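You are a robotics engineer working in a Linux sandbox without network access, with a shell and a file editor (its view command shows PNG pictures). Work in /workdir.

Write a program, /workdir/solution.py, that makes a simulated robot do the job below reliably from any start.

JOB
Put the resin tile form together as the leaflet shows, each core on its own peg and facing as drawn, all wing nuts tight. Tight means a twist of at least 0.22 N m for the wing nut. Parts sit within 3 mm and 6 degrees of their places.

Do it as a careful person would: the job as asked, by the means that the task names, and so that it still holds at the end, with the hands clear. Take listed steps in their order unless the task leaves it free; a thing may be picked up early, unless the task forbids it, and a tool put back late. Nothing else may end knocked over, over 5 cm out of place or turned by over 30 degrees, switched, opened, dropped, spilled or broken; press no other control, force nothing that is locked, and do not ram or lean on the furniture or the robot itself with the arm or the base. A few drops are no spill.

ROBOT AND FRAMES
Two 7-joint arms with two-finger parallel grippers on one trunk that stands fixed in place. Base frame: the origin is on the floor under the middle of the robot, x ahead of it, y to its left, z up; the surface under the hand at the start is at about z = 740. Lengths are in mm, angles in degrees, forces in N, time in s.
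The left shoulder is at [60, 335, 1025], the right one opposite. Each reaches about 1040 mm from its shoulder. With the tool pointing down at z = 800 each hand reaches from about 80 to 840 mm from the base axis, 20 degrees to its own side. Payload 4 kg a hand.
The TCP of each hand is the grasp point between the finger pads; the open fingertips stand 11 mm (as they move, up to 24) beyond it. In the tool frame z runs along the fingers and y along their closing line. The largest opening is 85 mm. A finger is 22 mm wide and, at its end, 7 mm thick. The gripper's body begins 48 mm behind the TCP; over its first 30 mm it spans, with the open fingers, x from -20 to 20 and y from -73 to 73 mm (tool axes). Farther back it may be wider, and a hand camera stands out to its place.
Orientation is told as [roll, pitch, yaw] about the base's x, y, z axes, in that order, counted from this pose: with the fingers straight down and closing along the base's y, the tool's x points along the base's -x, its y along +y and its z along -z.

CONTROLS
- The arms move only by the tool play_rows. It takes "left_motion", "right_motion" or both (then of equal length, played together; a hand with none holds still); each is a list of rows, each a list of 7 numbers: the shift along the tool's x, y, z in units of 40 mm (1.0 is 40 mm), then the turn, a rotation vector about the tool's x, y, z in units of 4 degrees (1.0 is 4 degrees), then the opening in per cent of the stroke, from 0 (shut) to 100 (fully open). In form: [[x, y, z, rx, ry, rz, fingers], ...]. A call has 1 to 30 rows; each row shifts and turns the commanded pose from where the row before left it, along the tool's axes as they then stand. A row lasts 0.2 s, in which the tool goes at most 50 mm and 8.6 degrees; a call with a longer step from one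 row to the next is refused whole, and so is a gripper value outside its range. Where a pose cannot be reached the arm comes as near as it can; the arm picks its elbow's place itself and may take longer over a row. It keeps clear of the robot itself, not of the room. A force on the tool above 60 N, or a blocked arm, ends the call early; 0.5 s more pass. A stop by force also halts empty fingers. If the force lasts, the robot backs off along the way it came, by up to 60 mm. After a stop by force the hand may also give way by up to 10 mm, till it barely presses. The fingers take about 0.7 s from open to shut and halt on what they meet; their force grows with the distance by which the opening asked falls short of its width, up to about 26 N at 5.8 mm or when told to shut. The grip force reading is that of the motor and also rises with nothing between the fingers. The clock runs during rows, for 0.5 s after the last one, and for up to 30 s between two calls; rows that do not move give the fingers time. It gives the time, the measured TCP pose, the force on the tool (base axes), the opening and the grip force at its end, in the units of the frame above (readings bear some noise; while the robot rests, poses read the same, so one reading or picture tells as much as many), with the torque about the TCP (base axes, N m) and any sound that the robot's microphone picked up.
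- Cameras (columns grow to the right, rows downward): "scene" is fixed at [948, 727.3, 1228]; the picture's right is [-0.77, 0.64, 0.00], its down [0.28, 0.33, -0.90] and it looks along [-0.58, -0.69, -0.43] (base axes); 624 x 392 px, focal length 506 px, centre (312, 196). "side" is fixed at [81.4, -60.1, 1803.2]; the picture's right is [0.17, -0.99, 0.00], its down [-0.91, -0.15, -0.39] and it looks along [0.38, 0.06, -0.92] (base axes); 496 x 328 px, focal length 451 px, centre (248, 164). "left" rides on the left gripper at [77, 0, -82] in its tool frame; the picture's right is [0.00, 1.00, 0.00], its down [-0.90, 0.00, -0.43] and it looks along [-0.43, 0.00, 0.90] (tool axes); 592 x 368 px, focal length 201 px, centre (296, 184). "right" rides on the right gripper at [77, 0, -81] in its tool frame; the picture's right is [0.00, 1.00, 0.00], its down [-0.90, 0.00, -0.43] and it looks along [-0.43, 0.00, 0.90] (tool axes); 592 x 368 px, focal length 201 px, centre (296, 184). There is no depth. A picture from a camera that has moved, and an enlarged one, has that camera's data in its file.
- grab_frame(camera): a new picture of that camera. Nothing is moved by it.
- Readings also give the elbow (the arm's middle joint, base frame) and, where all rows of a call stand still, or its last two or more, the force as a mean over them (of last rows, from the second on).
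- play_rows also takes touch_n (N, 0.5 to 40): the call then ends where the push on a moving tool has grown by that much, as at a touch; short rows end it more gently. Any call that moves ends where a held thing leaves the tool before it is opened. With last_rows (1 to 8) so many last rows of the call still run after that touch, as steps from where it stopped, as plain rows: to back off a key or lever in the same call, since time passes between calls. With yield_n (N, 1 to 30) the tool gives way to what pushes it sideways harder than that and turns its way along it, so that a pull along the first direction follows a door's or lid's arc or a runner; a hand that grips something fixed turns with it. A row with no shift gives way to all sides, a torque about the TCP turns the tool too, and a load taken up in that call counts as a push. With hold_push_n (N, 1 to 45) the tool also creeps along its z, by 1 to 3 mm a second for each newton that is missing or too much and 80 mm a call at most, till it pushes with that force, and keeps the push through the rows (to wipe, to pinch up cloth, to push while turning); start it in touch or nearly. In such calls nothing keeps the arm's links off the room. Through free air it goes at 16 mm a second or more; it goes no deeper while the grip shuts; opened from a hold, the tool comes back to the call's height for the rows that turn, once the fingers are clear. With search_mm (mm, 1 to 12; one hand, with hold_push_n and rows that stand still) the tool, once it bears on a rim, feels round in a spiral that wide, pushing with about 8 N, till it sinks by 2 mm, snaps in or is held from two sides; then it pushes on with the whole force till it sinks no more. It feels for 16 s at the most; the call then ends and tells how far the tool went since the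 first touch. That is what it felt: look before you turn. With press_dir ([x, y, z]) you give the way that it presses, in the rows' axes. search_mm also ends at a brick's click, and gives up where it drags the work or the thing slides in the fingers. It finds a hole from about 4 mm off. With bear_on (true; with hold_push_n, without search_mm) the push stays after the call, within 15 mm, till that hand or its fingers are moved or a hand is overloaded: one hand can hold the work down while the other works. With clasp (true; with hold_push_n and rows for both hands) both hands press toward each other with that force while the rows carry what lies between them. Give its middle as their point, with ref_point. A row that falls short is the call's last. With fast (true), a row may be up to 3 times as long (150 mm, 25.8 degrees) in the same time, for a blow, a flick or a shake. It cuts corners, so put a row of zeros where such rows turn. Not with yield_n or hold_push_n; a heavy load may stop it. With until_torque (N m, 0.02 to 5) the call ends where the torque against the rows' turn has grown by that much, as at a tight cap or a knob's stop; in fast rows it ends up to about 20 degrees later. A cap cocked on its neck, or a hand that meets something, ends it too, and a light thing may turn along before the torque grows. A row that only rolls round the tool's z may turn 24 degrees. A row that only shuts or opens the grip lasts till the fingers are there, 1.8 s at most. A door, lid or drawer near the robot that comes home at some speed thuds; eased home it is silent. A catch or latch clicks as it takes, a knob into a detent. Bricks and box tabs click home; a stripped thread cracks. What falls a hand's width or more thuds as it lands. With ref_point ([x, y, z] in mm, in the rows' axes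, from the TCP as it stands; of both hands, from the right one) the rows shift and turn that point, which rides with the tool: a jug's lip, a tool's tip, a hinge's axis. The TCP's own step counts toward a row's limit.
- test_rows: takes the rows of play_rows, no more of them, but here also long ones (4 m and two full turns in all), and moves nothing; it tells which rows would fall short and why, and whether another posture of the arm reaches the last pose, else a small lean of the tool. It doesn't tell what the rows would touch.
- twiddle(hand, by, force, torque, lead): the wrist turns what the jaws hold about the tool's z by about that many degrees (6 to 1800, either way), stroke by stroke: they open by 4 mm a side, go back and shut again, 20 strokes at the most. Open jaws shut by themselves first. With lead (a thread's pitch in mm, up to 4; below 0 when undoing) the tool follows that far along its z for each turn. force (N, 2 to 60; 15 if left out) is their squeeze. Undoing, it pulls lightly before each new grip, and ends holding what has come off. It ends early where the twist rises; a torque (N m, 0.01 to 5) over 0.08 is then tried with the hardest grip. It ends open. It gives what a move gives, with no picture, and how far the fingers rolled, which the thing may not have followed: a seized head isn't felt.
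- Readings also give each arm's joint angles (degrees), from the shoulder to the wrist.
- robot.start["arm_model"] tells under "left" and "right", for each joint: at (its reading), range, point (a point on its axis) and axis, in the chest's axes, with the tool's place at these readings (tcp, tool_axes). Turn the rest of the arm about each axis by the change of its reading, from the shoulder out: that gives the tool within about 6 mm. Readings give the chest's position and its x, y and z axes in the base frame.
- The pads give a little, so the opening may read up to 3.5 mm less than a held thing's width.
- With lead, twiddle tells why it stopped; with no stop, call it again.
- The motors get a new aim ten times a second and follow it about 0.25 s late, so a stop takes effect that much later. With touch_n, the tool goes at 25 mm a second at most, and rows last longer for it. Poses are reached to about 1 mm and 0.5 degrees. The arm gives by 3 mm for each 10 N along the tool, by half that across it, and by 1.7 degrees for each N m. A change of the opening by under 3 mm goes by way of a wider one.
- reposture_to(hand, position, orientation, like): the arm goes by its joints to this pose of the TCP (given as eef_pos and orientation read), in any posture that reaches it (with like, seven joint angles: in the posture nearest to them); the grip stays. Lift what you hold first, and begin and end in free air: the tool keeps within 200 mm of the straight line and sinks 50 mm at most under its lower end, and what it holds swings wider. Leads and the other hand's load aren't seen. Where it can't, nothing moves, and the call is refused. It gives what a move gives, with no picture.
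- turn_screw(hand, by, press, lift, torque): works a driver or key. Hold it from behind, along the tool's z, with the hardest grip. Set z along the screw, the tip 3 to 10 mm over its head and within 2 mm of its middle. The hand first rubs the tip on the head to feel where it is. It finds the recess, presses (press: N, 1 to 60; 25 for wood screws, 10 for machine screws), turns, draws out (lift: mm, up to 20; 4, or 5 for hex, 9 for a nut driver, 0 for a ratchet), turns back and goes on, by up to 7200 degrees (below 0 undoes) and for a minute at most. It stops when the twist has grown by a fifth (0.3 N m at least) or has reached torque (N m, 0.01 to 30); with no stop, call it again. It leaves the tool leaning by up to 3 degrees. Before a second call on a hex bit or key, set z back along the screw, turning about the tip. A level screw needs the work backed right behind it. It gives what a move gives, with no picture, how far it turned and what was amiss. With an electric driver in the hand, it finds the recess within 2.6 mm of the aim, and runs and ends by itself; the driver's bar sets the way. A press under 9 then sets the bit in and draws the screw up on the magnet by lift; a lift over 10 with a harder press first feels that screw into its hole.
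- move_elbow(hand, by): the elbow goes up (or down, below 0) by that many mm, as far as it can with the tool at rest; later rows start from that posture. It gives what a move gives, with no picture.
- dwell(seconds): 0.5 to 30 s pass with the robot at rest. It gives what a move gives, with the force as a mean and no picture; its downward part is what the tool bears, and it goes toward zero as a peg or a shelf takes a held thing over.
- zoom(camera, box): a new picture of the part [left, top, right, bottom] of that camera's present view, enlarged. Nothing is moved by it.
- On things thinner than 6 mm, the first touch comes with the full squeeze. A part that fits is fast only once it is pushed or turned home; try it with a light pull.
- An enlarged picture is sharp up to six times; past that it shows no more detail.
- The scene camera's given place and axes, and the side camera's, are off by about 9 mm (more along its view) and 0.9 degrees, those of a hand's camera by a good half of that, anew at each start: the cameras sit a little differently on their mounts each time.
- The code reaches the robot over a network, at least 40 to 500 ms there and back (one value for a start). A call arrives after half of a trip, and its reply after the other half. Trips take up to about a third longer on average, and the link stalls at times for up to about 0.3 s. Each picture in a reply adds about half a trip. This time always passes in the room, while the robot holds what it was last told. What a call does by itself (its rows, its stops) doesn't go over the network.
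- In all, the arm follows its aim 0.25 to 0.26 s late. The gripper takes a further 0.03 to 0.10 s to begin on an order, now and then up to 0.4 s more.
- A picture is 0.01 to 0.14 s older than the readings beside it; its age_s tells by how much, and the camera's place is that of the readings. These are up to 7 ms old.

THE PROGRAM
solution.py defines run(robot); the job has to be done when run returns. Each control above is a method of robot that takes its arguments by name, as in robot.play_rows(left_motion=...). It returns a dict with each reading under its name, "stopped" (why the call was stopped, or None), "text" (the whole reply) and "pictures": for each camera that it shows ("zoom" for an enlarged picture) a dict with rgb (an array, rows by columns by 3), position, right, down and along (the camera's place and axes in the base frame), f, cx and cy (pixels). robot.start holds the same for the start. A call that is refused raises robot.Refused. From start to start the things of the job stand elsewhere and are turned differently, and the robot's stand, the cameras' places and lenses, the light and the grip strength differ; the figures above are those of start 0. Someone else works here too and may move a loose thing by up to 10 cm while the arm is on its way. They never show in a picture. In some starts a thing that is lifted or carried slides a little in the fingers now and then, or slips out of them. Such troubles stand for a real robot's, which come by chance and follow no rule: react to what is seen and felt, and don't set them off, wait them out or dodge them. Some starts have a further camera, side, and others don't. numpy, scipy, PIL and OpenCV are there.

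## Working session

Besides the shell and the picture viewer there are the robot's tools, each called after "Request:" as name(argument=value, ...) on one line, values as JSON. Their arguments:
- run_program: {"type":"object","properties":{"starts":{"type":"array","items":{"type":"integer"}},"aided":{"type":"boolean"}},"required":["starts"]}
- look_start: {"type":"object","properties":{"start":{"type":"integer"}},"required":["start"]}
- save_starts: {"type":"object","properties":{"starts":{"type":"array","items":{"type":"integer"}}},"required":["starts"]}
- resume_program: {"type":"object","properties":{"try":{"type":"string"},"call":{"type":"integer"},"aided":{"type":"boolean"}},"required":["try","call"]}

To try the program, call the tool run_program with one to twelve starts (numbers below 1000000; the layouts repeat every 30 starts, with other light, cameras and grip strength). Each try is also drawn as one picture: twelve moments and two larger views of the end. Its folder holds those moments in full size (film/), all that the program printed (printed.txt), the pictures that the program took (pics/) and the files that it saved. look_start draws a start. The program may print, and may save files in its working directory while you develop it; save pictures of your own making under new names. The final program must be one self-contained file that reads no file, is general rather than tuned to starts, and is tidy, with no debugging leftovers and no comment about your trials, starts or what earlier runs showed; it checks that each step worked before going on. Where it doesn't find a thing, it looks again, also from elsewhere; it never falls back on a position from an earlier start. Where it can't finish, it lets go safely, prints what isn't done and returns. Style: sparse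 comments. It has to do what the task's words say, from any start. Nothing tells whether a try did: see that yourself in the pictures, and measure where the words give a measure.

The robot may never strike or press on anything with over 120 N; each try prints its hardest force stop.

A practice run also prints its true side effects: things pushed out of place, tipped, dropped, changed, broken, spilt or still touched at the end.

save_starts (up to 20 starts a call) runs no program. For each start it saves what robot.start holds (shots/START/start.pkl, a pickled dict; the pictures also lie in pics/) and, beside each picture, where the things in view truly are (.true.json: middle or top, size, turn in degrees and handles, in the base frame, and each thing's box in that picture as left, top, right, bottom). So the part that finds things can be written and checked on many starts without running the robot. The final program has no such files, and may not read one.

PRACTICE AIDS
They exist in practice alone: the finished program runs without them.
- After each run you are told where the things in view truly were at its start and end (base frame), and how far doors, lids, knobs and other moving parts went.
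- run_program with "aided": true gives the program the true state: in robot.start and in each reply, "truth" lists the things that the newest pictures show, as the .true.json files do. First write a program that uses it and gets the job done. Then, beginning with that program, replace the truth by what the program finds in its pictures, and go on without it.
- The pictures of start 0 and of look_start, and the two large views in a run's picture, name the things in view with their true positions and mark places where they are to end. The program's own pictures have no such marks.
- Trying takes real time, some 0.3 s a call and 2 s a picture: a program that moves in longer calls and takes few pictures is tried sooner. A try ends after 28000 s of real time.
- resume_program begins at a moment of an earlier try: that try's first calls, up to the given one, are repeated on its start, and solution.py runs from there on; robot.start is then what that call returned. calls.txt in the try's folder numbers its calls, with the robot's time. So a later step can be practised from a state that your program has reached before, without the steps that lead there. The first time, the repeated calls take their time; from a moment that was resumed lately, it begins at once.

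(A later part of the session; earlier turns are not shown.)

```bash
cd /workdir; cat src/e_planner.py
```

```text
# ---------------------------------------------------------------- planning

GAP = 2.5
Plan = collections.namedtuple('Plan', 'cost arm grasp width target choice slant', defaults=(None,) * 5 + (np.eye(4),))
NO_PLAN = Plan(np.inf)


class Obstacles:
    def __init__(self, solids):
        self.frames, self.halves = (np.array(column) for column in zip(*solids))

    @classmethod
    def of(cls, things):
        return cls([(thing.T @ solid.box, solid.half) for thing in things for solid in thing.shape.solids])

    def clearance(self, frames, boxes, cap):
        """For each frame, the least gap between the obstacles and boxes that ride in it."""
        boxes, gaps = np.broadcast_to(boxes, (len(frames), *boxes.shape[-3:])), np.full(len(frames), float(cap))
        for first in range(0, len(frames), 400):
            local = inverse(frames[first:first + 400])[:, None] @ self.frames
            middle, half = boxes[first:first + 400].mean(2), np.ptp(boxes[first:first + 400], axis=2) / 2
            spread = np.einsum('hmij,mj->hmi', np.abs(local[..., :3, :3]), self.halves)
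            offset = local[:, :, None, :3, 3] - middle[:, None]
            rough = (np.abs(offset) - spread[:, :, None] - half[:, None]).max(-1)
            h, m, b = np.nonzero(rough < cap)
            R = local[h, m, :3, :3]
            own = R.transpose(0, 2, 1)
            axes = np.concatenate([own] + [unit(np.cross(axis, own)) for axis in (X, Y, Z)], 1)
            gap = (np.abs(axes @ offset[h, m, b, :, None]) - np.abs(axes) @ half[h, b, :, None]
                   - np.abs(axes @ R) @ self.halves[m, :, None])[..., 0]
            np.minimum.at(gaps, first + h, np.maximum(rough[h, m, b], gap.max(1)))
        return gaps

    def gripper_clearance(self, tools, widths, gap=GAP, cap=3):
        kinds, kind = np.unique(np.broadcast_to(widths, len(tools)), return_inverse=True)
        boxes = np.array([gripper_boxes(width, gap) for width in kinds]).reshape(-1, 9, 2, 3)
        return self.clearance(tools, boxes[kind], cap)

    def room(self, shape, poses):
        """How much free space there is around a shape that lies at these poses."""
        level = pose(poses[:, :3, 3], turn(swing(poses[:, :3, :3] @ poses[0, 2, :3], Z)) @ poses[:, :3, :3])
        sideways = 1 - np.abs(poses[0, 2, :3]).round()
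        room = np.zeros(len(poses))
        for margin in (1, 6, 12, 20, 30, 45, 65):
            box = shape.bounds + np.outer([-1, 1], (margin + 3) * sideways - 3)
            room[self.clearance(level, box[None], 1) > 0] = margin
        return room


@functools.lru_cache
def grasps(shape, roll=0):
    """Tool poses in the shape's frame, the widths held, and a cost for how insecure each is.

    They reach deep enough for both fingers to bite if the tool is slanted by roll.
    """
    found = []
    for pinch in shape.pinches:
        steps = [np.linspace(-h, h, 2 * int(np.ceil(h / 2)) + 1) for h in pinch.half]
        patch = np.array(list(itertools.product(*steps)))
        first = X if abs(pinch.axis @ Z) > 0.9 else Z
        for pitch, side in itertools.product(range(0, 360, 10), (1, -1)):
            z, y = turn(pinch.axis * pitch) @ first, side * pinch.axis
            R = np.column_stack([np.cross(y, z), y, z])
            for aside, depth in itertools.product((0, 4, -4, 8, -8), (2.5, 3.5, 5, 6.5, 8, 10, 12, 16, 21)):
                q = (patch @ R)[:, ::2] - [aside, 0]
                q = q[np.abs(q[:, 0]) < 10.5]
                if not len(q):
                    continue
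                tip = q[:, 1].min() + depth
                q = q[q[:, 1] < tip]
                bite = np.minimum(tip - q[:, 1], 11 - np.abs(q[:, 0])).max()
                if roll and depth < pinch.width / 2 * np.radians(roll) + 2.5:
                    continue
                cost = pinch.penalty + 6 / bite + 3 * (bite < 3) + 4 / np.sqrt(1 + q.var(0).sum()) + abs(aside) / 10
                for offset in pinch.offsets:
                    p = pinch.middle + offset * X + R @ [aside, 0, tip - fingertip(pinch.width)]
                    found.append((pose(p, R), pinch.width, cost + abs(offset) * shape.radius / 5000))
    poses, widths, costs = (np.array(column) for column in zip(*found))
    own = Obstacles.of([Thing(shape, np.eye(4))])
    clear = own.clearance(poses, np.array([gripper_boxes(width)[4:] for width in widths]), 4) >= 4
    clear &= own.gripper_clearance(poses, widths + 3, 0) > 1
    return poses[clear], widths[clear], costs[clear]


def slant(roll):
    return pose(20 * Z, turn(roll * X)) @ pose(-20 * Z)


def with_twins(shape, poses, *columns):
    twins = pose(R=shape.symmetries[::1 + len(shape.symmetries) // 20])
    return (twins[:, None] @ poses).reshape(-1, 4, 4), *(np.tile(column, len(twins)) for column in columns)


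def rests_of(shape):
    """Every rotation at which the shape lies still, one for each upward direction, and how far from right it is."""
    rests = (shape.rests[:, None] @ shape.symmetries).reshape(-1, 3, 3)
    rests = rests[np.unique(rests[:, 2].round(2) + 0.0, axis=0, return_index=True)[1]]
    return rests, angle(rests[:, None, 2], shape.symmetries[:, 2]).min(1)


def nearest_rest(shape, T):
    """The pose turned into the nearest rest, and how far from right that rest is."""
    rests, wrong = rests_of(shape)
    k = angle(rests[:, 2], T[2, :3]).argmin()
    return pose(T[:3, 3], turn(swing(T[:3, :3] @ rests[k, 2], Z)) @ T[:3, :3]), wrong[k]


def tilt_cost(tools, limit=62):
    tilt = angle(tools[..., :3, 2], -Z)
    return np.where(tilt > limit, np.inf, (tilt / 30) ** 2)


class Planner:
    """Chooses how to take one thing and where to bring it."""

    def __init__(self, thing, others, board, arms, shunned):
        self.thing, self.shape, self.board, self.arms, self.shunned = thing, thing.shape, board, arms, shunned
        self.obstacles = Obstacles.of(others)

    def snugness(self, tools, widths):
        gap = self.obstacles.gripper_clearance(tools, widths)
        cost = np.where(gap < 0.3, np.inf, 0.5 * (3 - gap))
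        for tool in self.shunned:
            distance, turned = apart(tools, tool)
            cost += 3 * ((distance < 30) & (turned < 25))
        return cost

    def picks(self, arm, roll):
        """The grasps that can take the thing where it lies, the best first."""
        poses, widths, costs = with_twins(self.shape, *grasps(self.shape, abs(roll)))
        tools = self.thing.T @ poses @ slant(roll)
        costs = costs + tilt_cost(tools) + arm.reach(tools)
        open_ = np.flatnonzero(np.isfinite(costs))
        costs[open_] += self.snugness(tools[open_], widths[open_])
        order = np.argsort(costs)[:np.isfinite(costs).sum()]
        return poses[order], widths[order], costs[order]

    def best(self, arm, picks, targets, bound=np.inf):
        """The cheapest pair of a grasp and a target; targets gives poses and their costs for some grasps."""
        plan = Plan(bound)
        for first in range(0, len(picks[0]), 60):
            poses, widths, costs = (column[first:first + 60] for column in picks)
            if costs[0] >= plan.cost:
                break
            places, extra = targets(poses)
            costs = costs[:, None] + extra
            i, k = np.nonzero(costs < plan.cost)
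            tools = places[i, k] @ poses[i]
            costs = costs[i, k] + arm.reach(tools)
            order = np.argsort(costs)[:min(800, (costs < plan.cost).sum())]
            if len(order):
                costs = costs[order] + self.snugness(tools[order], widths[i[order]])
                i, k = i[order[costs.argmin()]], k[order[costs.argmin()]]
                if costs.min() < plan.cost:
                    plan = Plan(costs.min(), arm, poses[i], widths[i], places[i, k], k)
        return plan if plan.arm else NO_PLAN

    def goal_targets(self, goals):
        limit = 9 if self.shape is NUT else 36

        def targets(poses):
            places = np.broadcast_to(goals, (len(poses), *goals.shape))
            return places, 2 * tilt_cost(places @ poses[:, None], limit)
        return targets

    def spots(self):
        """Free places on the mat that both hands reach: poses without their height, and costs."""
        grid = np.array(list(itertools.product(range(-150, 120, 15), range(-380, 381, 20), [MAT])), float)
        points = apply(self.board, grid)
        hovering = pose(points[:, None] + 30 * Z, tool_turn(ORIGIN, np.arange(0, 360, 45)))
        reach = sum(np.minimum(arm.strain(hovering).min(1), 3) for arm in self.arms)
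        found = []
        for yaw in range(0, 360, 30):
            R = self.board[:3, :3] @ turn(yaw * Z)
            poses = pose(points - self.shape.bounds[0, 2] * Z, R)
            footprint = (grid[:, None] + self.shape.corners @ turn(yaw * Z).T - BOARD.bounds.mean(0))[..., :2]
            inset = (np.ptp(BOARD.bounds, axis=0)[:2] / 2 - np.abs(footprint)).min((1, 2))
            room = self.obstacles.room(self.shape, poses)
            remote = np.abs(grid[:, 1]) / 300 + np.maximum(-110 - grid[:, 0], 0) / 40 + np.maximum(20 - inset, 0) / 3
            costs = np.where((room < 1) | (inset < 2), np.inf, reach + 40 / np.maximum(room, 3) + remote)
            for _ in range(3):
                k = costs.argmin()
                found.append((pose(points[k], R), costs[k]))
                costs[np.linalg.norm(points - points[k], axis=1) < 90] = np.inf
        return [np.array(column) for column in zip(*found)]

    def righting(self, places):
        """The cost of gripping the thing at these places aslant from its top end, as it takes to stand it up."""
        top = unit(places[..., :3, 2] * [1, 1, 0] + 1e-3 * X)
        z, y = -unit(Z + 1.1 * top), np.cross(Z, top)
        tools = pose(places[..., :3, 3] - 35 * z, np.stack([np.cross(y, z), y, z], -1)).reshape(-1, 4, 4)
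        costs = np.min([arm.reach(tools @ pose(R=R)) for arm in self.arms for R in spins(Z, 2)], 0)
        return np.minimum(costs + self.snugness(tools, 40), 10).reshape(places.shape[:-2])

    def rest_targets(self, righting=True):
        """Targets on the mat; those that leave the thing nearer to the right way up cost less."""
        spots, spot_costs = self.spots
        rests, wrong = rests_of(self.shape)
        later = spot_costs + self.righting(spots @ pose(10 * Z, rests[:, None])) * (wrong[:, None] > 10)
        ways = np.array(list(itertools.product((0, 0.5, 1), (0.5, 4, 10))))
        leans, drops = ways[:, 0] * self.shape.topples, ways[:, 1]

        def targets(poses):
            axes = np.einsum('rij,nj->nri', rests, poses[:, :3, 2])
            tilts = angle(axes, -Z)
            ranks = wrong * righting + tilts / 3 + 1000 * (tilts > 60 + self.shape.topples)
            r = ranks.argmin(1)
            back = unit(np.cross(axes[np.arange(len(r)), r], -Z))
            R = turn(back[:, None] * leans[:, None]) @ rests[r, None]
            places = pose((drops - (R[..., 2, :] @ self.shape.corners.T).min(-1))[..., None] * Z, R)
            costs = (wrong[r, None] * (3 + self.thing.moves) / 18 + tilt_cost(places @ poses[:, None])
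                     + 1.5 * ways[:, 0] ** 2 + drops * (1 / 3 + leans / 100))
            return ((spots[:, None] @ places[:, None]).reshape(len(r), -1, 4, 4),
                    (later[r, :, None] + costs[:, None]).reshape(len(r), -1))
        return targets

    def onward(self, arm, targets):
        """The best target for the thing as the arm holds it now."""
        return self.best(arm, (arm.grasp[None], np.array([arm.span]), np.zeros(1)), targets)

    def plan(self, goals):
        """Straight to a goal if that goes well, else to a better place on the mat.

        Where the fingers cannot be set square to the thing they are slanted; it comes square as they shut.
        """
        detour = 4 + 3 * self.thing.moves
        for roll in (0, 8, -8, 16, -16):
            picks = {arm: self.picks(arm, roll) for arm in self.arms}
            plan = min((self.best(arm, picks[arm], self.goal_targets(goals)) for arm in self.arms), key=lambda p: p.cost)
            if plan.cost > 4 + detour and any(len(costs) for _, _, costs in picks.values()):
                targets = self.rest_targets()
                relay = min((self.best(arm, picks[arm], targets, plan.cost - detour) for arm in self.arms), key=lambda p: p.cost)
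                plan = relay._replace(choice=None) if relay.arm else plan
            if plan.arm:
                return plan._replace(slant=slant(roll))
        return NO_PLAN

    def meetings(self, giver, taker):
        """Poses for the giving hand, each with the other hand's grasp; the best first."""
        poses, widths, costs = grasps(self.shape)
        upright = np.isfinite(tilt_cost(poses, 35))
        poses, widths, costs = with_twins(self.shape, poses[upright], widths[upright], (costs + tilt_cost(poses))[upright])
        hand = Obstacles([(giver.grasp @ pose(box.mean(0)), np.ptp(box, axis=0) / 2) for box in giver.boxes])
        gaps = hand.gripper_clearance(poses, widths, 8, 25)
        costs = np.where(gaps < 8, np.inf, costs + (25 - gaps) / 8)
        k = np.argsort(costs)[:12]
        leans = np.array([lean * heading(way) for lean in (25, 45, 60) for way in range(0, 360, 30)])
        turns = tool_turn(leans[:, None], np.arange(0, 360, 15)).reshape(-1, 3, 3) @ giver.grasp[:3, :3].T
        places = pose(np.array([[[430, 0, 980]], [[500, 0, 960]]]), turns).reshape(-1, 4, 4)
        costs = costs[k]
        for arm, tools in ((giver, places[:, None] @ giver.grasp), (taker, places[:, None] @ poses[k])):
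            costs = costs + arm.strain(tools) + tilt_cost(tools, 70) + 6 * (1 + arm.side * tools[..., 1, 2])
        for tool in self.shunned:
            costs += 3 * (apart(places @ giver.grasp, tool)[1] < 25)[:, None]
        for i in np.argsort(costs.min(1))[:20]:
            j = k[costs[i].argmin()]
            if costs[i].min() < np.inf and self.obstacles.gripper_clearance((places[i] @ poses[j])[None], 85, cap=30)[0] >= 30:
                yield places[i] @ giver.grasp, Plan(costs[i].min(), taker, poses[j], widths[j])

    def slide(self):
        """Where to press on the thing, and by what to slide it."""
        T, box, plan = self.thing.T, self.shape.bounds[None], NO_PLAN
        shifts = np.array([length * heading(way) for length in (12, 30, 60, 110) for way in range(0, 360, 10)])
        start = self.obstacles.clearance(shifted(T, 2 * Z)[None], box, 1)[0]
        least = np.min([self.obstacles.clearance(shifted(T, part * shifts + 2 * Z), box, 1) for part in (0.15, 0.4, 0.7, 1)], 0)
        room = self.obstacles.room(self.shape, shifted(nearest_rest(self.shape, T)[0], shifts + Z))
        ends = self.thing.centre + shifts
        far = np.min([np.linalg.norm((ends - arm.shoulder)[:, :2], axis=1) for arm in self.arms], 0)
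        x, y, _ = apply(inverse(self.board), ends).T
        costs = (60 / (room + 2) + np.maximum(far - 680, 0) / 20 + np.linalg.norm(shifts, axis=1) / 60 + np.abs(y) / 200
                 + 100 * (least < min(start, 0) - 0.5) + 100 * (x < min(BOARD.bounds[0, 0], x.mean() - 1)))
        shift = shifts[costs.argmin()]
        top = np.append(self.thing.centre[:2], self.thing.corners[:, 2].max())
        leans = np.array([ORIGIN] + [lean * heading(way) for lean in (15, 30) for way in range(0, 360, 45)])
        tools = (pose(top, tool_turn(leans[:, None], np.arange(0, 360, 15))) @ pose(-fingertip(0) * Z)).reshape(-1, 4, 4)
        tools = shifted(tools, np.outer(11 * np.abs(tools[:, 2, 0]) + 7.5 * np.abs(tools[:, 2, 1]), Z))
        gaps = np.minimum(*(self.obstacles.gripper_clearance(shifted(tools, by), 0, 0, 6) for by in (-2 * Z, shift)))
        for arm in self.arms:
            costs = arm.reach(tools) + arm.reach(shifted(tools, shift)) + 4 * tilt_cost(tools) + (6 - gaps) / 2
            if costs.min() < plan.cost:
                plan = Plan(costs.min(), arm, inverse(T) @ tools[costs.argmin()])
        return plan, shift
```

```bash
cd /workdir; cat src/a_head.py src/b_shapes.py
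```

```text
"""Assembles the resin tile form: liner, walls, dividers, cores, clamp bars, wing nuts.

Poses are 4x4 matrices, lengths mm, angles degrees. The form's frame lies in the middle of the
base plate's top, x towards its back, y along its length.
"""
import collections
import contextlib
import functools
import itertools

import cv2
import numpy as np
from scipy import ndimage
from scipy.optimize import least_squares
from scipy.spatial import ConvexHull
from scipy.spatial.transform import Rotation

X, Y, Z = np.eye(3)
ORIGIN = np.zeros(3)
DOWN = np.diag([-1.0, 1.0, -1.0])
inverse = np.linalg.inv


class Trouble(Exception):
    """A step did not work out; it may be tried again."""


# ---------------------------------------------------------------- geometry

def unit(v):
    v = np.asarray(v, float)
    return v / np.maximum(np.linalg.norm(v, axis=-1, keepdims=True), 1e-9)


def turn(vector):
    vector = np.array(vector, float)
    return Rotation.from_rotvec(vector.reshape(-1, 3), degrees=True).as_matrix().reshape(*vector.shape, 3)


def turn_vector(R):
    return Rotation.from_matrix(R).as_rotvec(degrees=True)


def pose(p=(0, 0, 0), R=np.eye(3)):
    T = np.zeros((*np.broadcast_shapes(np.shape(p)[:-1], np.shape(R)[:-2]), 4, 4))
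    T[..., :3, :3], T[..., :3, 3], T[..., 3, 3] = R, p, 1
    return T


def apply(T, points):
    return np.asarray(points, float) @ T[:3, :3].T + T[:3, 3]


def shifted(T, by):
    return pose(T[..., :3, 3] + by, T[..., :3, :3])


def angle(a, b):
    return np.degrees(np.arccos(np.clip((unit(a) * unit(b)).sum(-1), -1, 1)))


def apart(A, B):
    """The distance and the angle between poses."""
    cosine = ((A[..., :3, :3] * B[..., :3, :3]).sum((-1, -2)) - 1) / 2
    return np.linalg.norm(A[..., :3, 3] - B[..., :3, 3], axis=-1), np.degrees(np.arccos(np.clip(cosine, -1, 1)))


def wrap(degrees):
    return (degrees + 180) % 360 - 180


def heading(degrees):
    return np.array([np.cos(np.radians(degrees)), np.sin(np.radians(degrees)), 0.0])


def swing(a, b):
    """The rotation vector of the shortest turn from direction a to b."""
    return unit(np.cross(a, b)) * angle(a, b)[..., None]


def lean_and_yaw(R):
    lean = swing(-Z, R[:, 2])
    level = turn(-lean) @ R @ DOWN
    return lean, np.degrees(np.arctan2(level[1, 0], level[0, 0]))


def tool_turn(lean, yaw):
    return turn(lean) @ turn(np.multiply.outer(yaw, Z)) @ DOWN


def box_corners(low, high):
    return np.array(list(itertools.product(*zip(low, high))), float)


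# ---------------------------------------------------------------- shapes

def circle(radius, x=0.0, y=0.0, sides=24):
    return np.array([radius * heading(a)[:2] + [x, y] for a in np.arange(sides) * 360 / sides])


def rectangle(length, width, x=0.0, y=0.0):
    return np.array([[1, 1], [-1, 1], [-1, -1], [1, -1]]) * [length / 2, width / 2] + [x, y]


def lifted(outline, z):
    return np.column_stack([outline, np.full(len(outline), float(z))])


def spins(axis, count):
    return [turn(axis * 360 * k / count) for k in range(count)]


class Prism:
    """An outline, anticlockwise, drawn out along z, with holes or prints on its ends and a bevelled top."""

    def __init__(self, outline, low, high, top_marks=(), bottom_marks=(), bevel=0.0, worth=(0.5, 1, 1), frame=np.eye(4)):
        self.top, self.bottom, self.marks = lifted(outline, high), lifted(outline, low), (top_marks, bottom_marks)
        self.bevel, self.worth, self.frame = bevel, np.array(worth), frame
        local = np.vstack([self.top, self.bottom])
        self.corners = apply(frame, local)
        self.planes = np.unique(ConvexHull(self.corners).equations.round(6), axis=0)
        self.box = frame @ pose((local.min(0) + local.max(0)) / 2)
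        self.half = np.ptp(local, axis=0) / 2

    def depth(self, points):
        """How far the points lie outside its hull; below zero inside."""
        return (points @ self.planes[:, :3].T + self.planes[:, 3]).max(-1)

    def edges(self):
        """Two ends, two face normals, and what the edge counts with both faces, the first or the second in sight."""
        def rim(loop, first, second, worth):
            return zip(loop, np.roll(loop, -1, 0), *np.broadcast_arrays(first, second, worth, loop)[:3])

        def outward(loop):
            return unit(np.cross(np.roll(loop, -1, 0) - loop, Z))

        sides, shoulder = outward(self.top), self.top - self.bevel * Z
        before, sharp, smooth = np.roll(sides, 1, 0), self.worth, self.worth * [0, 1, 1]
        yield from rim(self.bottom, -Z, sides, sharp)
        if self.bevel:
            inset = self.bevel * (sides + before) / (1 + (sides * before).sum(1, keepdims=True))
            yield from rim(self.top - inset, Z, unit(sides + Z), sharp)
            yield from rim(shoulder, unit(sides + Z), sides, smooth)
        else:
            yield from rim(self.top, Z, sides, sharp)
        for marks, end, cap in zip(self.marks, (self.top, self.bottom), (Z, -Z)):
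            for mark in marks:
                loop = lifted(mark, end[0, 2])
                yield from rim(loop, cap, -outward(loop), (2, 2, 0))
        for a, b, first, second in zip(self.bottom, shoulder, before, sides):
            bulging = sharp if angle(first, second) > 35 and not self.bevel else smooth
            yield a, b, first, second, bulging if np.cross(first, second)[2] > 0 else (0.3, 0, 0)


Pinch = collections.namedtuple('Pinch', 'axis width middle half offsets penalty', defaults=((0,), 0))


class Shape:
    """prisms give the edges, solids the convex pieces, rests the ways it can lie (the right one first).

    A pinch is a pair of faces to hold it by; topples is the lean from which it still falls into a rest.
    keys counts the turns that look alike although the hidden square socket differs.
    """

    def __init__(self, name, prisms, solids=None, colour=None, symmetries=(np.eye(3),), rests=(np.eye(3),),
                 pinches=(), topples=0, keys=1):
        self.name, self.prisms, self.solids, self.colour = name, prisms, solids or prisms, colour
        self.symmetries, self.rests = np.array(symmetries), np.array(rests)
        self.pinches, self.topples, self.keys = pinches, topples, keys
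        corners = np.vstack([solid.corners for solid in self.solids])
        self.corners = corners[ConvexHull(corners).vertices]
        self.radius, self.bounds = np.linalg.norm(corners, axis=1).max(), np.array([corners.min(0), corners.max(0)])
        self.spacing = 1.2 + self.radius / 30
        body = self.solids[0].corners
        self.inside = 0.6 * body[::1 + len(body) // 17] + 0.4 * body.mean(0)

    def edges(self):
        """Samples of the edges: point, direction, two face normals, worth."""
        samples = []
        for prism in self.prisms:
            R = prism.frame[:3, :3]
            for a, b, first, second, worth in prism.edges():
                length = np.linalg.norm(b - a)
                count = int(length / self.spacing) + 1
                samples += [(apply(prism.frame, a + (b - a) * (k + 0.5) / count), R @ unit(b - a), R @ first,
                             R @ second, np.multiply(worth, length / count)) for k in range(count)]
        edges = np.array(samples)
        for solid in self.solids if len(self.prisms) > 1 else ():
            edges = edges[solid.depth(edges[:, 0]) > -0.5]
        return edges

    def sketch(self):
        """Fewer samples that stand for all of them."""
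        count = int(np.clip(2 * self.radius, 100, 200))
        worth = self.edges[:, 4].sum(1) * np.sqrt(1.001 - (self.edges[:, 2] * self.edges[:, 3]).sum(1))
        chosen = np.searchsorted(np.cumsum(worth), (np.arange(count) + 0.5) * worth.sum() / count)
        sketch = self.edges[chosen]
        sketch[:, 4] *= worth.sum() / count / worth[chosen, None]
        return sketch


class Thing:
    def __init__(self, shape, T, score=0.0, evidence=0.0):
        self.shape, self.T, self.score, self.evidence = shape, T, score, evidence
        self.views, self.tried, self.moves, self.misses, self.handled = [], set(), 0, 0, False

    def adopt(self, found):
        """Takes over a measured pose, keeping track of which of its like sides is which."""
        twins = found.T @ pose(R=self.shape.symmetries)
        self.T, self.score = twins[apart(twins, self.T)[1].argmin()], found.score

    def offset(self, T):
        """How far it is from this pose, in distance and angle, like sides taken as the same."""
        distances, angles = apart(T @ pose(R=self.shape.symmetries), self.T)
        return distances[0], 0.0 if self.shape is ROUND and angles.min() < 9 else angles.min()

    @property
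    def toppled(self):
        return angle(self.shape.symmetries[:, 2], self.T[2, :3]).min() > 50

    @property
    def centre(self):
        return self.T[:3, 3]

    @property
    def corners(self):
        return apply(self.T, self.shape.corners)


def block(x, y, z):
    return Prism(rectangle(x[1] - x[0], y[1] - y[0], np.mean(x), np.mean(y)), *z)


FLIPS = [np.eye(3), turn(180 * X), turn(180 * Y), turn(180 * Z)]
PEGS = (75, 25, -25, -75)
GROOVES = (100, 50, 0, -50, -100)
STUDS = [(x, y) for y in (117, -117) for x in (36, -36)]
TABLE, MAT, TABLE_FRONT = -30, -15, -218
STUD_TOP, NUT_SEAT, THREAD = 57, 53, 1.0

stripes = [rectangle(8.4, 70.4, -52, y) for y in (75.1, -75.1)]
PLATE = Shape('base plate',
              [Prism(rectangle(119.4, 279.4), MAT, 0, stripes, worth=(0, 0.15, 0.15))]
              + [Prism(rectangle(7.8, 7.8, 0, y), 0, 18, bevel=1.15, worth=(3, 1, 1)) for y in PEGS]
              + [Prism(circle(2.8, x, y, 16), 0, STUD_TOP, bevel=0.7, worth=(4, 1, 1)) for x, y in STUDS],
              colour='grey')

BOARD = Shape('board', [block((-180, 140), (-420, 420), (TABLE, MAT)), block((33, 117), (-387, -191), (MAT, -7)),
                        block((-126, 86), (288, 342), (MAT, -8))]
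              + [block(x, (-105, 105), (MAT, -7)) for x in ((-71.5, -61.5), (61.5, 71.5))]
              + [block((-45, 45), y, (MAT, -7)) for y in ((-151.5, -141.5), (141.5, 151.5))])

TABLETOP = Shape('table', [block((-900, 900), (-1500, 1500), (TABLE - 200, TABLE))])

PLAN, PLAN_SCALE = np.array([133.8, -104.7, 0]), 0.434
prints = [rectangle(121, 51.8, *PLAN[:2])] + [rectangle(*size, 0, -11.7) for size in ((401, 88), (134, 263), (401, 263))]
LEAFLET = Shape('leaflet', [Prism(rectangle(420, 301.5), -4, 0, prints, worth=(1, 1, 0))],
                [block((-213, 213), (-163, 153), (-40, 0))], rests=[turn(60 * X)])

liner_holes = [rectangle(9.7, 9.7, x) for x in PEGS]
LINER = Shape('liner', [Prism(rectangle(212, 54), -3.7, 3.7, liner_holes, liner_holes)], colour='pink',
              symmetries=FLIPS, pinches=[Pinch(Y, 54, ORIGIN, (20, 0, 4), (0, 40))], topples=30)

wall_holes = [circle(3.6, x) for x in (117, -117)]
wall_outline = [(-129.9, 8), (-129.9, -8), (129.9, -8), (129.9, 8)] + [
    (x + dx, y) for x in GROOVES for dx, y in ((3.7, 8), (3.7, 3), (-3.7, 3), (-3.7, 8))]
WALL = Shape('wall', [Prism(wall_outline, -16.6, 16.6, wall_holes, wall_holes)], colour='grey',
             symmetries=spins(Y, 2), rests=[np.eye(3), turn(90 * X), turn(-90 * X)], topples=12,
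             pinches=[Pinch(Y, 16, ORIGIN, (20, 0, 17), (0, 25, -25, 50, -50, 75, -75)),
                      Pinch(Z, 34, ORIGIN, (20, 8, 0), (0, 40, -40, 80, -80))])

DIVIDER = Shape('divider', [Prism(rectangle(63.8, 5.9), -12.8, 12.8)], colour='grey', symmetries=FLIPS,
                rests=[np.eye(3), turn(90 * X)], topples=0,
                pinches=[Pinch(Y, 6, ORIGIN, (16, 0, 13), (0, 16)), Pinch(X, 64, ORIGIN, (0, 3, 13)),
                         Pinch(Z, 26, ORIGIN, (12, 3, 0), (0, 20))])

bar_holes = [circle(4.05, x) for x in (36, -36)]
bar_outline = [3 * heading(90 * k + a)[:2] + c for k, c in enumerate(rectangle(93.6, 15.6)) for a in (0, 30, 60, 90)]
BAR = Shape('clamp bar', [Prism(bar_outline, -4.85, 4.85, bar_holes, bar_holes)], symmetries=FLIPS,
            rests=[np.eye(3), turn(90 * X)], topples=50,
            pinches=[Pinch(Y, 22, ORIGIN, (13, 0, 5), (0, 18, -18, 35, -35)),
                     Pinch(Z, 10, ORIGIN, (13, 11, 0), (0, 35, -35))])

wing = [(5.8, 0.6), (6.9, -5.7), (15.1, -2), (16.6, 3.1), (16.8, 6.6), (15.6, 8.5), (12.1, 8.9), (8.6, 7.9)]
NUT = Shape('wing nut',
            [Prism(circle(7.5), -9, -1, [], [circle(3.3)]),
             Prism(circle(5.5, sides=12), -2, 0, [circle(3.3)], worth=(0, 0.3, 0.3))]
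            + [Prism(wing, -1.65, 1.65, frame=pose(R=R @ turn(90 * X))) for R in spins(Z, 2)],
            symmetries=spins(Z, 2), rests=[np.eye(3), turn(121 * X)], topples=36,
            pinches=[Pinch(Y, 15, -5 * Z, (0, 0, 4)), Pinch(X, 33.6, 5 * Z, (0, 1.5, 2.5)),
                     Pinch(Y, 3.3, 13 * X + 4 * Z, (3, 0, 4), penalty=3)])


def core(colour, outline, sides, lies, pinches, solids=None):
    prisms = [Prism(outline, -19.8, 19.8, bottom_marks=[rectangle(9.2, 9.2)])]
    rests = [np.eye(3)] + [turn(90 * Y) @ turn(Z * a) for a in lies] + [turn(180 * X)]
    pinches = pinches + [Pinch(Z, 40, ORIGIN, (7, 7, 0))]
    return Shape(f'{colour} core', prisms, solids, colour, spins(Z, sides), rests, pinches, 8, sides // np.gcd(sides, 4))


triangle = [R[:2, :2] @ (14.65, y) for R in spins(Z, 3) for y in (-1.75, 1.75)]
cross = [R[:2, :2] @ p for R in spins(Z, 4) for p in ((13.8, -6.8), (13.8, 6.8), (6.8, 6.8))]
TRIANGLE = core('red', triangle, 3, [60, 180, 300],
                [Pinch(X, 23.5, 2.9 * X, (0, 1.7, 20)), Pinch(Y, 27.1, -5.8 * X, (0, 0, 20), penalty=2)])
ROUND = core('green', circle(13), 24, [0, 30, 60], [Pinch(Y, 26, ORIGIN, (0, 0, 20))])
DIAMOND = core('yellow', circle(15.4, sides=4), 4, [45], [Pinch(heading(45), 22, ORIGIN, (8, 8, 20))],
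               [Prism(rectangle(21.8, 21.8), -19.8, 19.8, frame=pose(R=turn(45 * Z)))])
CROSS = core('blue', cross, 4, [0, 45],
             [Pinch(Y, 27.6, ORIGIN, (6.8, 0, 20)), Pinch(heading(45), 29.1, ORIGIN, (0, 0, 20), penalty=1)],
             [Prism(rectangle(*size), -19.8, 19.8) for size in ((27.6, 13.6), (13.6, 27.6))])
CORES = [TRIANGLE, ROUND, DIAMOND, CROSS]


def fingertip(width):
    """How far the fingertips stand beyond the TCP at this opening."""
    return np.sqrt(57.15 ** 2 - (width / 2 - 5.2) ** 2) - 32.7


def gripper_boxes(width, gap=0.0):
    """Low and high corners in the tool frame, the four of the fingers first; gap opens each finger further."""
    tip, inner, outer = fingertip(width), width / 2, width / 2 + gap
    finger = np.array([[(-11, inner, tip - 38), (11, outer + 7.5, tip)],
                       [(-7.5, inner, tip - 46), (7.5, outer + 14.3, tip - 6.5)]])
    links = max(outer + 34, 68)
    return np.vstack([finger, np.sort(finger * [1, -1, 1], axis=1),
                      [[(-21, -links, -98), (21, links, fingertip(2 * outer) - 42)],
                       [(-56, -20, -123), (0, 20, -81)], [(60, -28, -120), (101, 28, -78)],
                       [(-42, -46, -168), (81, 46, -100)], [(-49, -49, -360), (49, 49, -160)]]])


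@functools.lru_cache
def fingers(width):
    return Shape('fingers', [block(*box.T) for box in gripper_boxes(width)[:4]])
```

```bash
cd /workdir; cat src/f_bench.py
```

```text
# ---------------------------------------------------------------- the bench

PARTS = {LINER: 1, WALL: 2, **dict.fromkeys(CORES, 1), BAR: 2, DIVIDER: 5, NUT: 4}
SURE, LIKELY = 0.45, 0.33


def within(centre, radius):
    return lambda points, margin=0: np.linalg.norm((points - centre)[..., :2], axis=-1) < radius + margin


class Bench:
    """Knows where the things on the table are, and moves the hands among them to look."""

    def __init__(self, robot):
        self.arms = [Arm(robot, 'left'), Arm(robot, 'right')]
        self.table = Thing(TABLETOP, pose((740 - TABLE) * Z))
        self.things, self.placed, self.ghosts = [self.table], [], []
        self.plate = self.board = None
        self.safe_height = 1010

    def others(self, *things):
        return [thing for thing in self.things if thing not in things]

    def loose(self, shape):
        return [thing for thing in self.others(*self.placed) if thing.shape is shape]

    def raised(self, arm, tools, extra=0):
        """The poses lifted above what lies on the table; a held part stays low unless it is near the form."""
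        height = self.safe_height + extra
        if arm.held:
            radius, places = arm.held.shape.radius, (inverse(self.plate.T) @ tools @ inverse(arm.grasp))[..., :2, 3]
            height += 0.2 * radius - np.clip((np.abs(places) - [65, 150]).max(-1) - radius, 0, 40)
        return shifted(tools, np.maximum(height - arm.lowest(tools), 0)[..., None] * Z)

    def gaps(self, arm, tools):
        obstacles = Obstacles.of(self.others(arm.held))
        gaps = obstacles.clearance(tools, arm.boxes, 15)
        if arm.held:
            gaps = np.minimum(gaps, obstacles.clearance(tools @ inverse(arm.grasp), arm.held.shape.bounds[None], 15))
        return gaps

    def lane(self, start, goal):
        """Places beside the form, so that a part is carried over it no further than need be."""
        (x0, y0, _), (x1, y1, _) = apply(inverse(self.plate.T), [start, goal])
        line = np.linspace([x0, y0], [x1, y1], 30)
        over = (np.abs(line) < [75, 160]).all(1)
        if over[0] or over.mean() * np.hypot(x1 - x0, y1 - y0) < 100:
            return []
        x = 105 if x0 > 60 and abs(y0) < 200 else -115
        return apply(self.plate.T, [[x, np.clip(y, -180, 180), 0] for y in (y0, y1)])

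    def ways(self, arm, goal):
        """Rows of poses that lead to the goal above all that lies on the table."""
        middle = (arm.aim[:3, 3] + goal[:3, 3]) / 2
        turns = [tool_turn(ORIGIN, lean_and_yaw(tool[:3, :3])[1]) for tool in (arm.aim, goal)]
        detours = [[]] + [[pose([x, middle[1], self.safe_height + 110], R) for R in turns] for x in (middle[0], 480)]
        lane = self.lane(arm.load[:3, 3], (goal @ inverse(arm.grasp))[:3, 3]) if arm.held else []
        if len(lane):
            detours.insert(0, [self.raised(arm, pose(point, R)) for point, R in zip(lane, turns)])
        for detour, extra in itertools.product(detours, (0, 40, 90)):
            start, end = self.raised(arm, arm.aim, extra), self.raised(arm, goal, extra)
            poses = arm.route([start, start, *detour, end, end, goal], *((25, 8) if arm.held else (50, 14)))
            across = slice(apart(poses, start)[0].argmin(), len(poses) - apart(poses[::-1], end)[0].argmin())
            poses[across][1:] = self.raised(arm, poses[across][1:], extra)
            gaps = self.gaps(arm, poses[across])
            if gaps.min() > (12 if arm.held and not extra else max(min(gaps[0], gaps[-1]) - 3, 0)):
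                yield poses

    def travel(self, arm, goal):
        if not self.try_travel(arm, goal):
            raise Trouble(f'the {arm.name} hand finds no way')

    def try_travel(self, arm, goal):
        """Goes to the goal, in stages if the elbow has to be raised on the way; returns whether it got there."""
        for other in self.arms:
            if other is not arm and not other.held and goal is not arm.home:
                self.park(other)
        for stage in range(4):
            if arm.wound and goal is not arm.home and (stage or not arm.held):
                self.park(arm)
            arm.raise_elbow(15 if stage else 35)
            chosen, whole, refusals = [], False, 0
            for way in self.ways(arm, goal):
                part = arm.at_ease(way, stage < 3)
                if len(part) == len(way) or len(part) > 4 > len(chosen):
                    if arm.can_follow(part):
                        chosen, whole = part, len(part) == len(way)
                    else:
                        refusals += 1
                if whole or refusals > 3:
                    break
            log('travel', arm.name, P(goal), len(chosen), stage, whole, refusals, v=2 if whole else 1)  #dbg
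            if len(chosen):
                foreseen = list(arm.forecast(chosen))[-1]  #dbg
                arm.play(arm.rows(chosen) + [arm.row()], fast=not arm.held)
                log('elbow', arm.read('elbow').round(), arm.read('joint angles').round(), np.round(arm.posture(goal)[1:]), 'off', np.abs(foreseen - arm.read('joint angles')).max(), v=3)  #dbg
            if whole or (refusals > 3 and arm.swivel(arm.read('joint angles')) < 15):
                return whole
        return False

    def park(self, arm):
        if apart(arm.aim, arm.home)[0] > 20:
            self.travel(arm, arm.home)
        if arm.wound:
            arm.unwind()

    def viewpoints(self, arm, points, direction, distance, leans, yaws):
        middle = (points.min(0) + points.max(0)) / 2
        out = unit((middle - arm.shoulder) * [1, 1, 0])
        leans = np.array(leans) @ [np.cross(out, Z), out]
        R = tool_turn(leans[:, None], arm.side * np.array(yaws))[:, :, None, None]
        sights = unit(unit(direction) + [ORIGIN, X / 4, -X / 4, Y / 4, -Y / 4, out / 2, -Z])
        ranges = np.array([1, 1.2, 1.45, 1.8])
        tools = pose(middle - distance * ranges[:, None] * sights[:, None] - R @ arm.mount[:3, 3], R)
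        costs = (np.linalg.norm(leans, axis=1)[:, None, None, None] / 25 + angle(sights, direction)[:, None] / 7
                 + 6 * np.log(ranges) + 3 * arm.framing(tools, points) + arm.strain(tools)
                 + np.abs(arm.posture(tools)[3] - arm.twist) / 90 + 2 * (apart(arm.aim, arm.home)[0] < 20))
        costs[arm.lowest(tools) < self.safe_height] = np.inf
        order = np.argsort(costs, axis=None)[:min(300, np.isfinite(costs).sum())]
        tools, costs = tools.reshape(-1, 4, 4)[order], costs.ravel()[order]
        return [(cost, arm, tool) for cost, tool, gap in zip(costs, tools, self.gaps(arm, tools)) if gap >= 15]

    def look(self, points, direction, distance, arms=None, leans=None, yaws=range(0, 360, 15)):
        """Brings a hand's camera to where it sees the points along about this direction; returns that arm."""
        leans = leans or list(itertools.product((-15, 0, 20, 40), (-20, 0, 20)))
        options = [option for arm in arms or self.arms
                   for option in self.viewpoints(arm, points, direction, distance, leans, yaws)]
        for _, arm, tool in sorted(options, key=lambda option: option[0])[:60:6]:
            if self.try_travel(arm, tool):
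                return arm
        log('no view', points.mean(0), len(options))  #dbg
        return None

    def views(self, points, *how, **options):
        arm = self.look(points, *how, **options)
        return [arm.picture(points)] if arm else []

    def find_plate(self):
        level = self.table.centre[2]
        for x, y, arm in itertools.product((575, 475, 675), (0, 150, -150), self.arms):
            views = self.views(box_corners((x - 175, y - 250, level), (x + 175, y + 250, level)), 0.2 * X - Z, 380, [arm])
            for found in search(PLATE, views, within(np.array([x, y, 0]), 300), [level + MAT], effort=2)[:1]:
                log('plate', P(found.T), found.score, pic=(views, [found]))  #dbg
                if found.score > 0.68:
                    return found
        raise Trouble('the base plate is nowhere to be seen')

    def find_leaflet(self):
        """Returns the leaflet and where its plan puts the cores."""
        points = apply(self.board.T, box_corners((190, -260, TABLE), (400, 260, 130)))
        for aside, arm in itertools.product((0, 0.3, -0.3), self.arms):
            for view in self.views(points, [0.75, aside, -1], 480, [arm]):
                leaflet = fit_leaflet(view, self.board.T)
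                close = arm.picture(apply(leaflet.T, PLAN + box_corners((-90, -55, 0), (90, 55, 0))))
                leaflet = fit(LEAFLET, leaflet.T, [view, close], (), (1.5,), 10 * LEVEL)
                log('leaflet', P(leaflet.T), leaflet.score, pic=([view, close], [leaflet]))  #dbg
                goals = read_plan(close, leaflet.T)
                if len(goals) == len(CORES):
                    return leaflet, goals
        raise Trouble('the leaflet cannot be read')

    def calibrate(self):
        points, sightings = apply(self.plate.T, box_corners((-75, -150, 0), (75, 150, 0))), []
        for arm in self.arms:
            out = unit((self.plate.centre - arm.shoulder) * [1, 1, 0])
            for lean, roll, yaw, ahead, aside in ((0, 0, 0, 0.1, 0), (15, -20, 30, 0.4, -0.3), (25, 20, 90, 0.4, 0.3),
                                                  (5, -20, 170, 0.1, -0.3), (30, 0, 200, 0.3, 0)):
                for view in self.views(points, ahead * out + aside * np.cross(Z, out) - Z, 260, [arm],
                                       [(lean, roll), (lean + 15, roll)], range(yaw - 45, yaw + 46, 15)):
                    found = search(PLATE, [view], within(self.plate.centre, 25), [self.plate.centre[2] + MAT], count=3)
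                    sightings += [(view, plate.T) for plate in found[:1] if plate.score > 0.6
                                  and apart(plate.T, self.plate.T)[1] < 8]
        if min(sum(view.arm is arm for view, _ in sightings) for arm in self.arms) < 3:
            raise Trouble('the base plate is not seen well enough')
        self.plate.T = calibrate(sightings, self.arms)
        log('calibrated', len(sightings), P(self.plate.T), [P(arm.mount_error) for arm in self.arms])  #dbg
        log('resid', np.std([fit(PLATE, self.plate.T, [v]).centre - self.plate.centre for v, _ in sightings], 0))  #dbg

    def set_up(self):
        """Finds all that is needed; returns where the leaflet puts the cores."""
        self.plate = self.find_plate()
        self.board = Thing(BOARD, self.plate.T @ pose(R=turn(180 * Z * (self.plate.T[0, 0] < 0))))
        self.things += [self.plate, self.board]
        for arm in self.arms:
            arm.limit = arm.side * self.board.centre[1] + 650
        leaflet, goals = self.find_leaflet()
        self.things.append(leaflet)
        self.safe_height = self.plate.centre[2] + 80
        rough = self.plate.T
        self.calibrate()
        leaflet.T, self.board.T = (self.plate.T @ inverse(rough) @ thing.T for thing in (leaflet, self.board))
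        self.table.T = self.board.T
        self.safe_height = self.plate.centre[2] + 75
        views = self.scan(0)
        self.board.T = self.table.T = fit(BOARD, self.board.T, views, [self.plate], (4, 2, 1), FLAT).T
        leaflet.T = fit(LEAFLET, leaflet.T, views, (), (4, 2, 1), LEVEL).T
        log('board', P(self.board.T), P(leaflet.T))  #dbg
        for shape in PARTS:
            self.discover(shape, views, LIKELY)
        return goals

    def scan(self, slant):
        """Overlapping views of the whole work space."""
        views = []
        for y in range(520, -521, -130):
            for x in (90, -90)[::1 if y % 260 else -1]:
                points = apply(self.board.T, box_corners((x - 150, y - 140, MAT), (x + 150, y + 140, MAT)))
                views += self.views(points, [0.1 - x / 600, slant, -1], 330, [self.arms[int(points[:, 1].mean() < 0)]])
        keep('scan', views, self)  #dbg
        return views

    def on_table(self, points, margin=0):
        x, y, z = np.moveaxis(apply(inverse(self.board.T), points), -1, 0)
        return (x > TABLE_FRONT - margin) & (x < 280 + margin) & (np.abs(y) < 640) & (z > TABLE - 2) & (z < 80)

    def floors(self, centre=None):
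        """The heights at which things may lie, the parts in the form included if it is near."""
        near = centre is not None and np.linalg.norm(centre - self.plate.centre) < 220
        tops = {round(thing.corners[:, 2].max() - self.plate.centre[2]) for thing in self.placed if thing.shape is not NUT}
        return self.plate.centre[2] + np.array([TABLE, MAT, -8] + [0, *tops] * bool(near))

    def plausible(self, found, views, others):
        """Whether a pose lies on something and in nothing, and enough of it would show."""
        shape, places = found.shape, apply(inverse(self.board.T), found.corners)
        on_mat = (np.abs(places - BOARD.bounds.mean(0)) < np.ptp(BOARD.bounds, axis=0) / 2 - 4)[:, :2].all(1)
        inner = apply(found.T, np.vstack([shape.inside, shape.inside.mean(0)]))
        depth = min(solid.depth(apply(inverse(other.T), inner)).min() for other in others for solid in other.shape.solids)
        twins = apply(inverse(found.T), [other.centre for other in others if other.shape is shape] or np.empty((0, 3)))
        shown, whole = (sum(view.match(edges, found.T[None]).weight.sum() for view, edges in in_sight(shape, found.T, views, by))
                        for by in (others, ()))
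        log('plausible', depth, (places[:, 2] - np.where(on_mat, MAT, TABLE)).min(), shown / max(whole, 1), v=9)  #dbg
        return (depth > -5 and (places[:, 2] > np.where(on_mat, MAT, TABLE) - 7).all() and shown > 0.3 * whole
                and not (np.abs(twins) < shape.bounds[1] + 2).all(1).any()
                and self.on_table(found.centre) and supported(shape, found.T[None], others)[0])

    def missing(self, shape):
        return PARTS[shape] - sum(thing.shape is shape for thing in self.things)

    def discover(self, shape, views, least):
        """Adds the missing parts of a shape that the views show."""
        missing = None
        while self.missing(shape) not in (0, missing):
            missing = self.missing(shape)
            candidates = search(shape, views, self.on_table, self.floors(), self.things, 2 * missing + 4, 0.5, 10)
            for found in sorted(candidates, key=lambda found: -found.evidence * found.score ** 2):
                haunted = any(ghost.shape is shape and apart(ghost.T, found.T)[0] < 15 for ghost in self.ghosts)
                log('candidate', shape.name, P(found.T), found.score, found.evidence, v=2)  #dbg
                if self.missing(shape) and found.score > least + 0.2 * haunted and self.plausible(found, views, self.things):
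                    self.things.append(found)
                    log('found', shape.name, P(found.T), found.score, found.evidence)  #dbg

    def close_views(self, thing, spread):
        """Views from two sides of where the thing may be."""
        shape = thing.shape
        axis = turn(random.uniform(-30, 30) * Z) @ (0.45 * Y)
        if shape in CORES and abs(thing.T[2, 2]) < 0.7:
            axis = 0.9 * unit(thing.T[:3, 2] * [1, 1, 0])
        elif shape.radius > 30:
            axis = 0.45 * unit(np.cross(Z, thing.T[:3, 0]) + 0.01 * Y)
        points = apply(thing.T, box_corners(*(shape.bounds + [[-spread], [spread]])))
        if spread > 50:
            half = np.array([1, 1, 0]) * (spread + min(shape.radius, 60)) + 20 * Z
            points, axis = box_corners(thing.centre - half, thing.centre + half), 0.3 * unit(axis)
        views = []
        for sense in (1, -1):
            arm = self.look(points, sense * axis - Z, 175 + 0.4 * np.ptp(points, axis=0).max())
            if arm:
                views += [arm.picture(points)] if spread > 50 else arm.pictures(shape, thing.T, spread)
        return views

    def settled(self, found, views, others):
        """The pose put flat on a floor, if the views bear that out."""
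        T = nearest_rest(found.shape, found.T)[0]
        drops = self.floors(found.centre) + 0.3 - apply(T, found.shape.corners)[:, 2].min()
        flats = [fit(found.shape, shifted(T, drop * Z), views, others, (1 + abs(drop) / 3, 1), FLAT)
                 for drop in drops if abs(drop) < 10 and apart(T, found.T)[1] < 9]
        log('settle', apart(T, found.T)[1], found.score, [flat.score for flat in flats], v=2)  #dbg
        best = max([found, *flats], key=lambda one: one.score * (0.9 if one is found else 1))
        return Thing(found.shape, best.T, max(best.score, found.score), best.evidence)

    def on_studs(self, centre, views):
        """The likeliest poses of a nut on a stud near this point."""
        seats = apply(self.plate.T, [(x, y, NUT_SEAT + up) for x, y in STUDS for up in range(0, 15, 2)])
        poses = pose(seats[within(centre, 30)(seats), None], spins(Z, 36)[:18]).reshape(-1, 4, 4)
        return likeliest(NUT, poses, [(view, NUT.sketch) for view in views], 1.5, 3) if len(poses) else []

    def locate(self, thing, spread):
        """Looks for the thing about where it should be; returns whether it is there."""
        shape, others, views = thing.shape, self.others(thing), self.close_views(thing, spread)
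        least, found = LIKELY if spread > 50 else SURE, []
        for effort in (1, 3) if views else ():
            found += search(shape, views, within(thing.centre, 2.2 * spread), self.floors(thing.centre), others, 4,
                            effort * (1 + spread / 100))
            starts = [thing.T] + [one.T @ pose(R=FLIPS[1]) for one in found[:1]]
            starts += list(self.on_studs(thing.centre, views)) if shape is NUT else []
            found += [fit(shape, T, views, others, (1,)) for T in starts]
            found = sorted((one for one in found if self.plausible(one, views, others)), key=lambda one: -one.evidence)
            found[:1] = [self.settled(one, views, others) for one in found[:1]]
            log('locate', shape.name, spread, [f'{f.score:.2f}/{f.evidence:.0f}' for f in found], v=2)  #dbg
            if found and found[0].score > least + 0.15:
                break
        best = found[0] if found else Thing(shape, thing.T)
        if thing.handled and np.linalg.norm(best.centre - thing.centre) < 6:
            least = LIKELY
        if best.score > least:
            before = thing.T  #dbg
            thing.adopt(best)
            thing.views = views
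            log('located', shape.name, P(thing.T), thing.score, 'moved', apart(before, thing.T), truth(thing), pic=(views, [thing], others))  #dbg
        else:  #dbg
            log('NOT located', shape.name, spread, best.score, pic=(views, [best], others))  #dbg
        return best.score > least

    def inspect(self, thing):
        before = thing.T
        if not self.locate(thing, 14) and not (self.locate(thing, 115) and self.locate(thing, 14)):
            self.things.remove(thing)
            self.ghosts.append(thing)
            raise Trouble(f'a {thing.shape.name} is not where it was')
        distance, turned = thing.offset(before)
        if distance > 12 or turned > 25:
            self.locate(thing, 14)

    def measure_form(self, *parts):
        """Measures again where the plate lies, which is loose in its frame, and these parts on it."""
        points = apply(self.plate.T, box_corners((-65, -145, 0), (65, 145, 45)))
        views = [view for sense in (1, -1) for view in self.views(points, [0.15, 0.4 * sense, -1], 270)]
        plate = fit(PLATE, self.plate.T, views, self.others(self.plate), (1.5, 1), FLAT)
        log('form', P(inverse(self.plate.T) @ plate.T), plate.score, pic=(views, [plate], self.others(self.plate)))  #dbg
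        if plate.score > SURE:
            for thing in self.placed:
                thing.T = plate.T @ inverse(self.plate.T) @ thing.T
            self.plate.T = plate.T
        for thing in parts:
            thing.adopt(fit(thing.shape, thing.T, views, self.others(thing), (1,), FLAT))
            log(' part', thing.shape.name, P(inverse(self.plate.T) @ thing.T), thing.score)  #dbg
```

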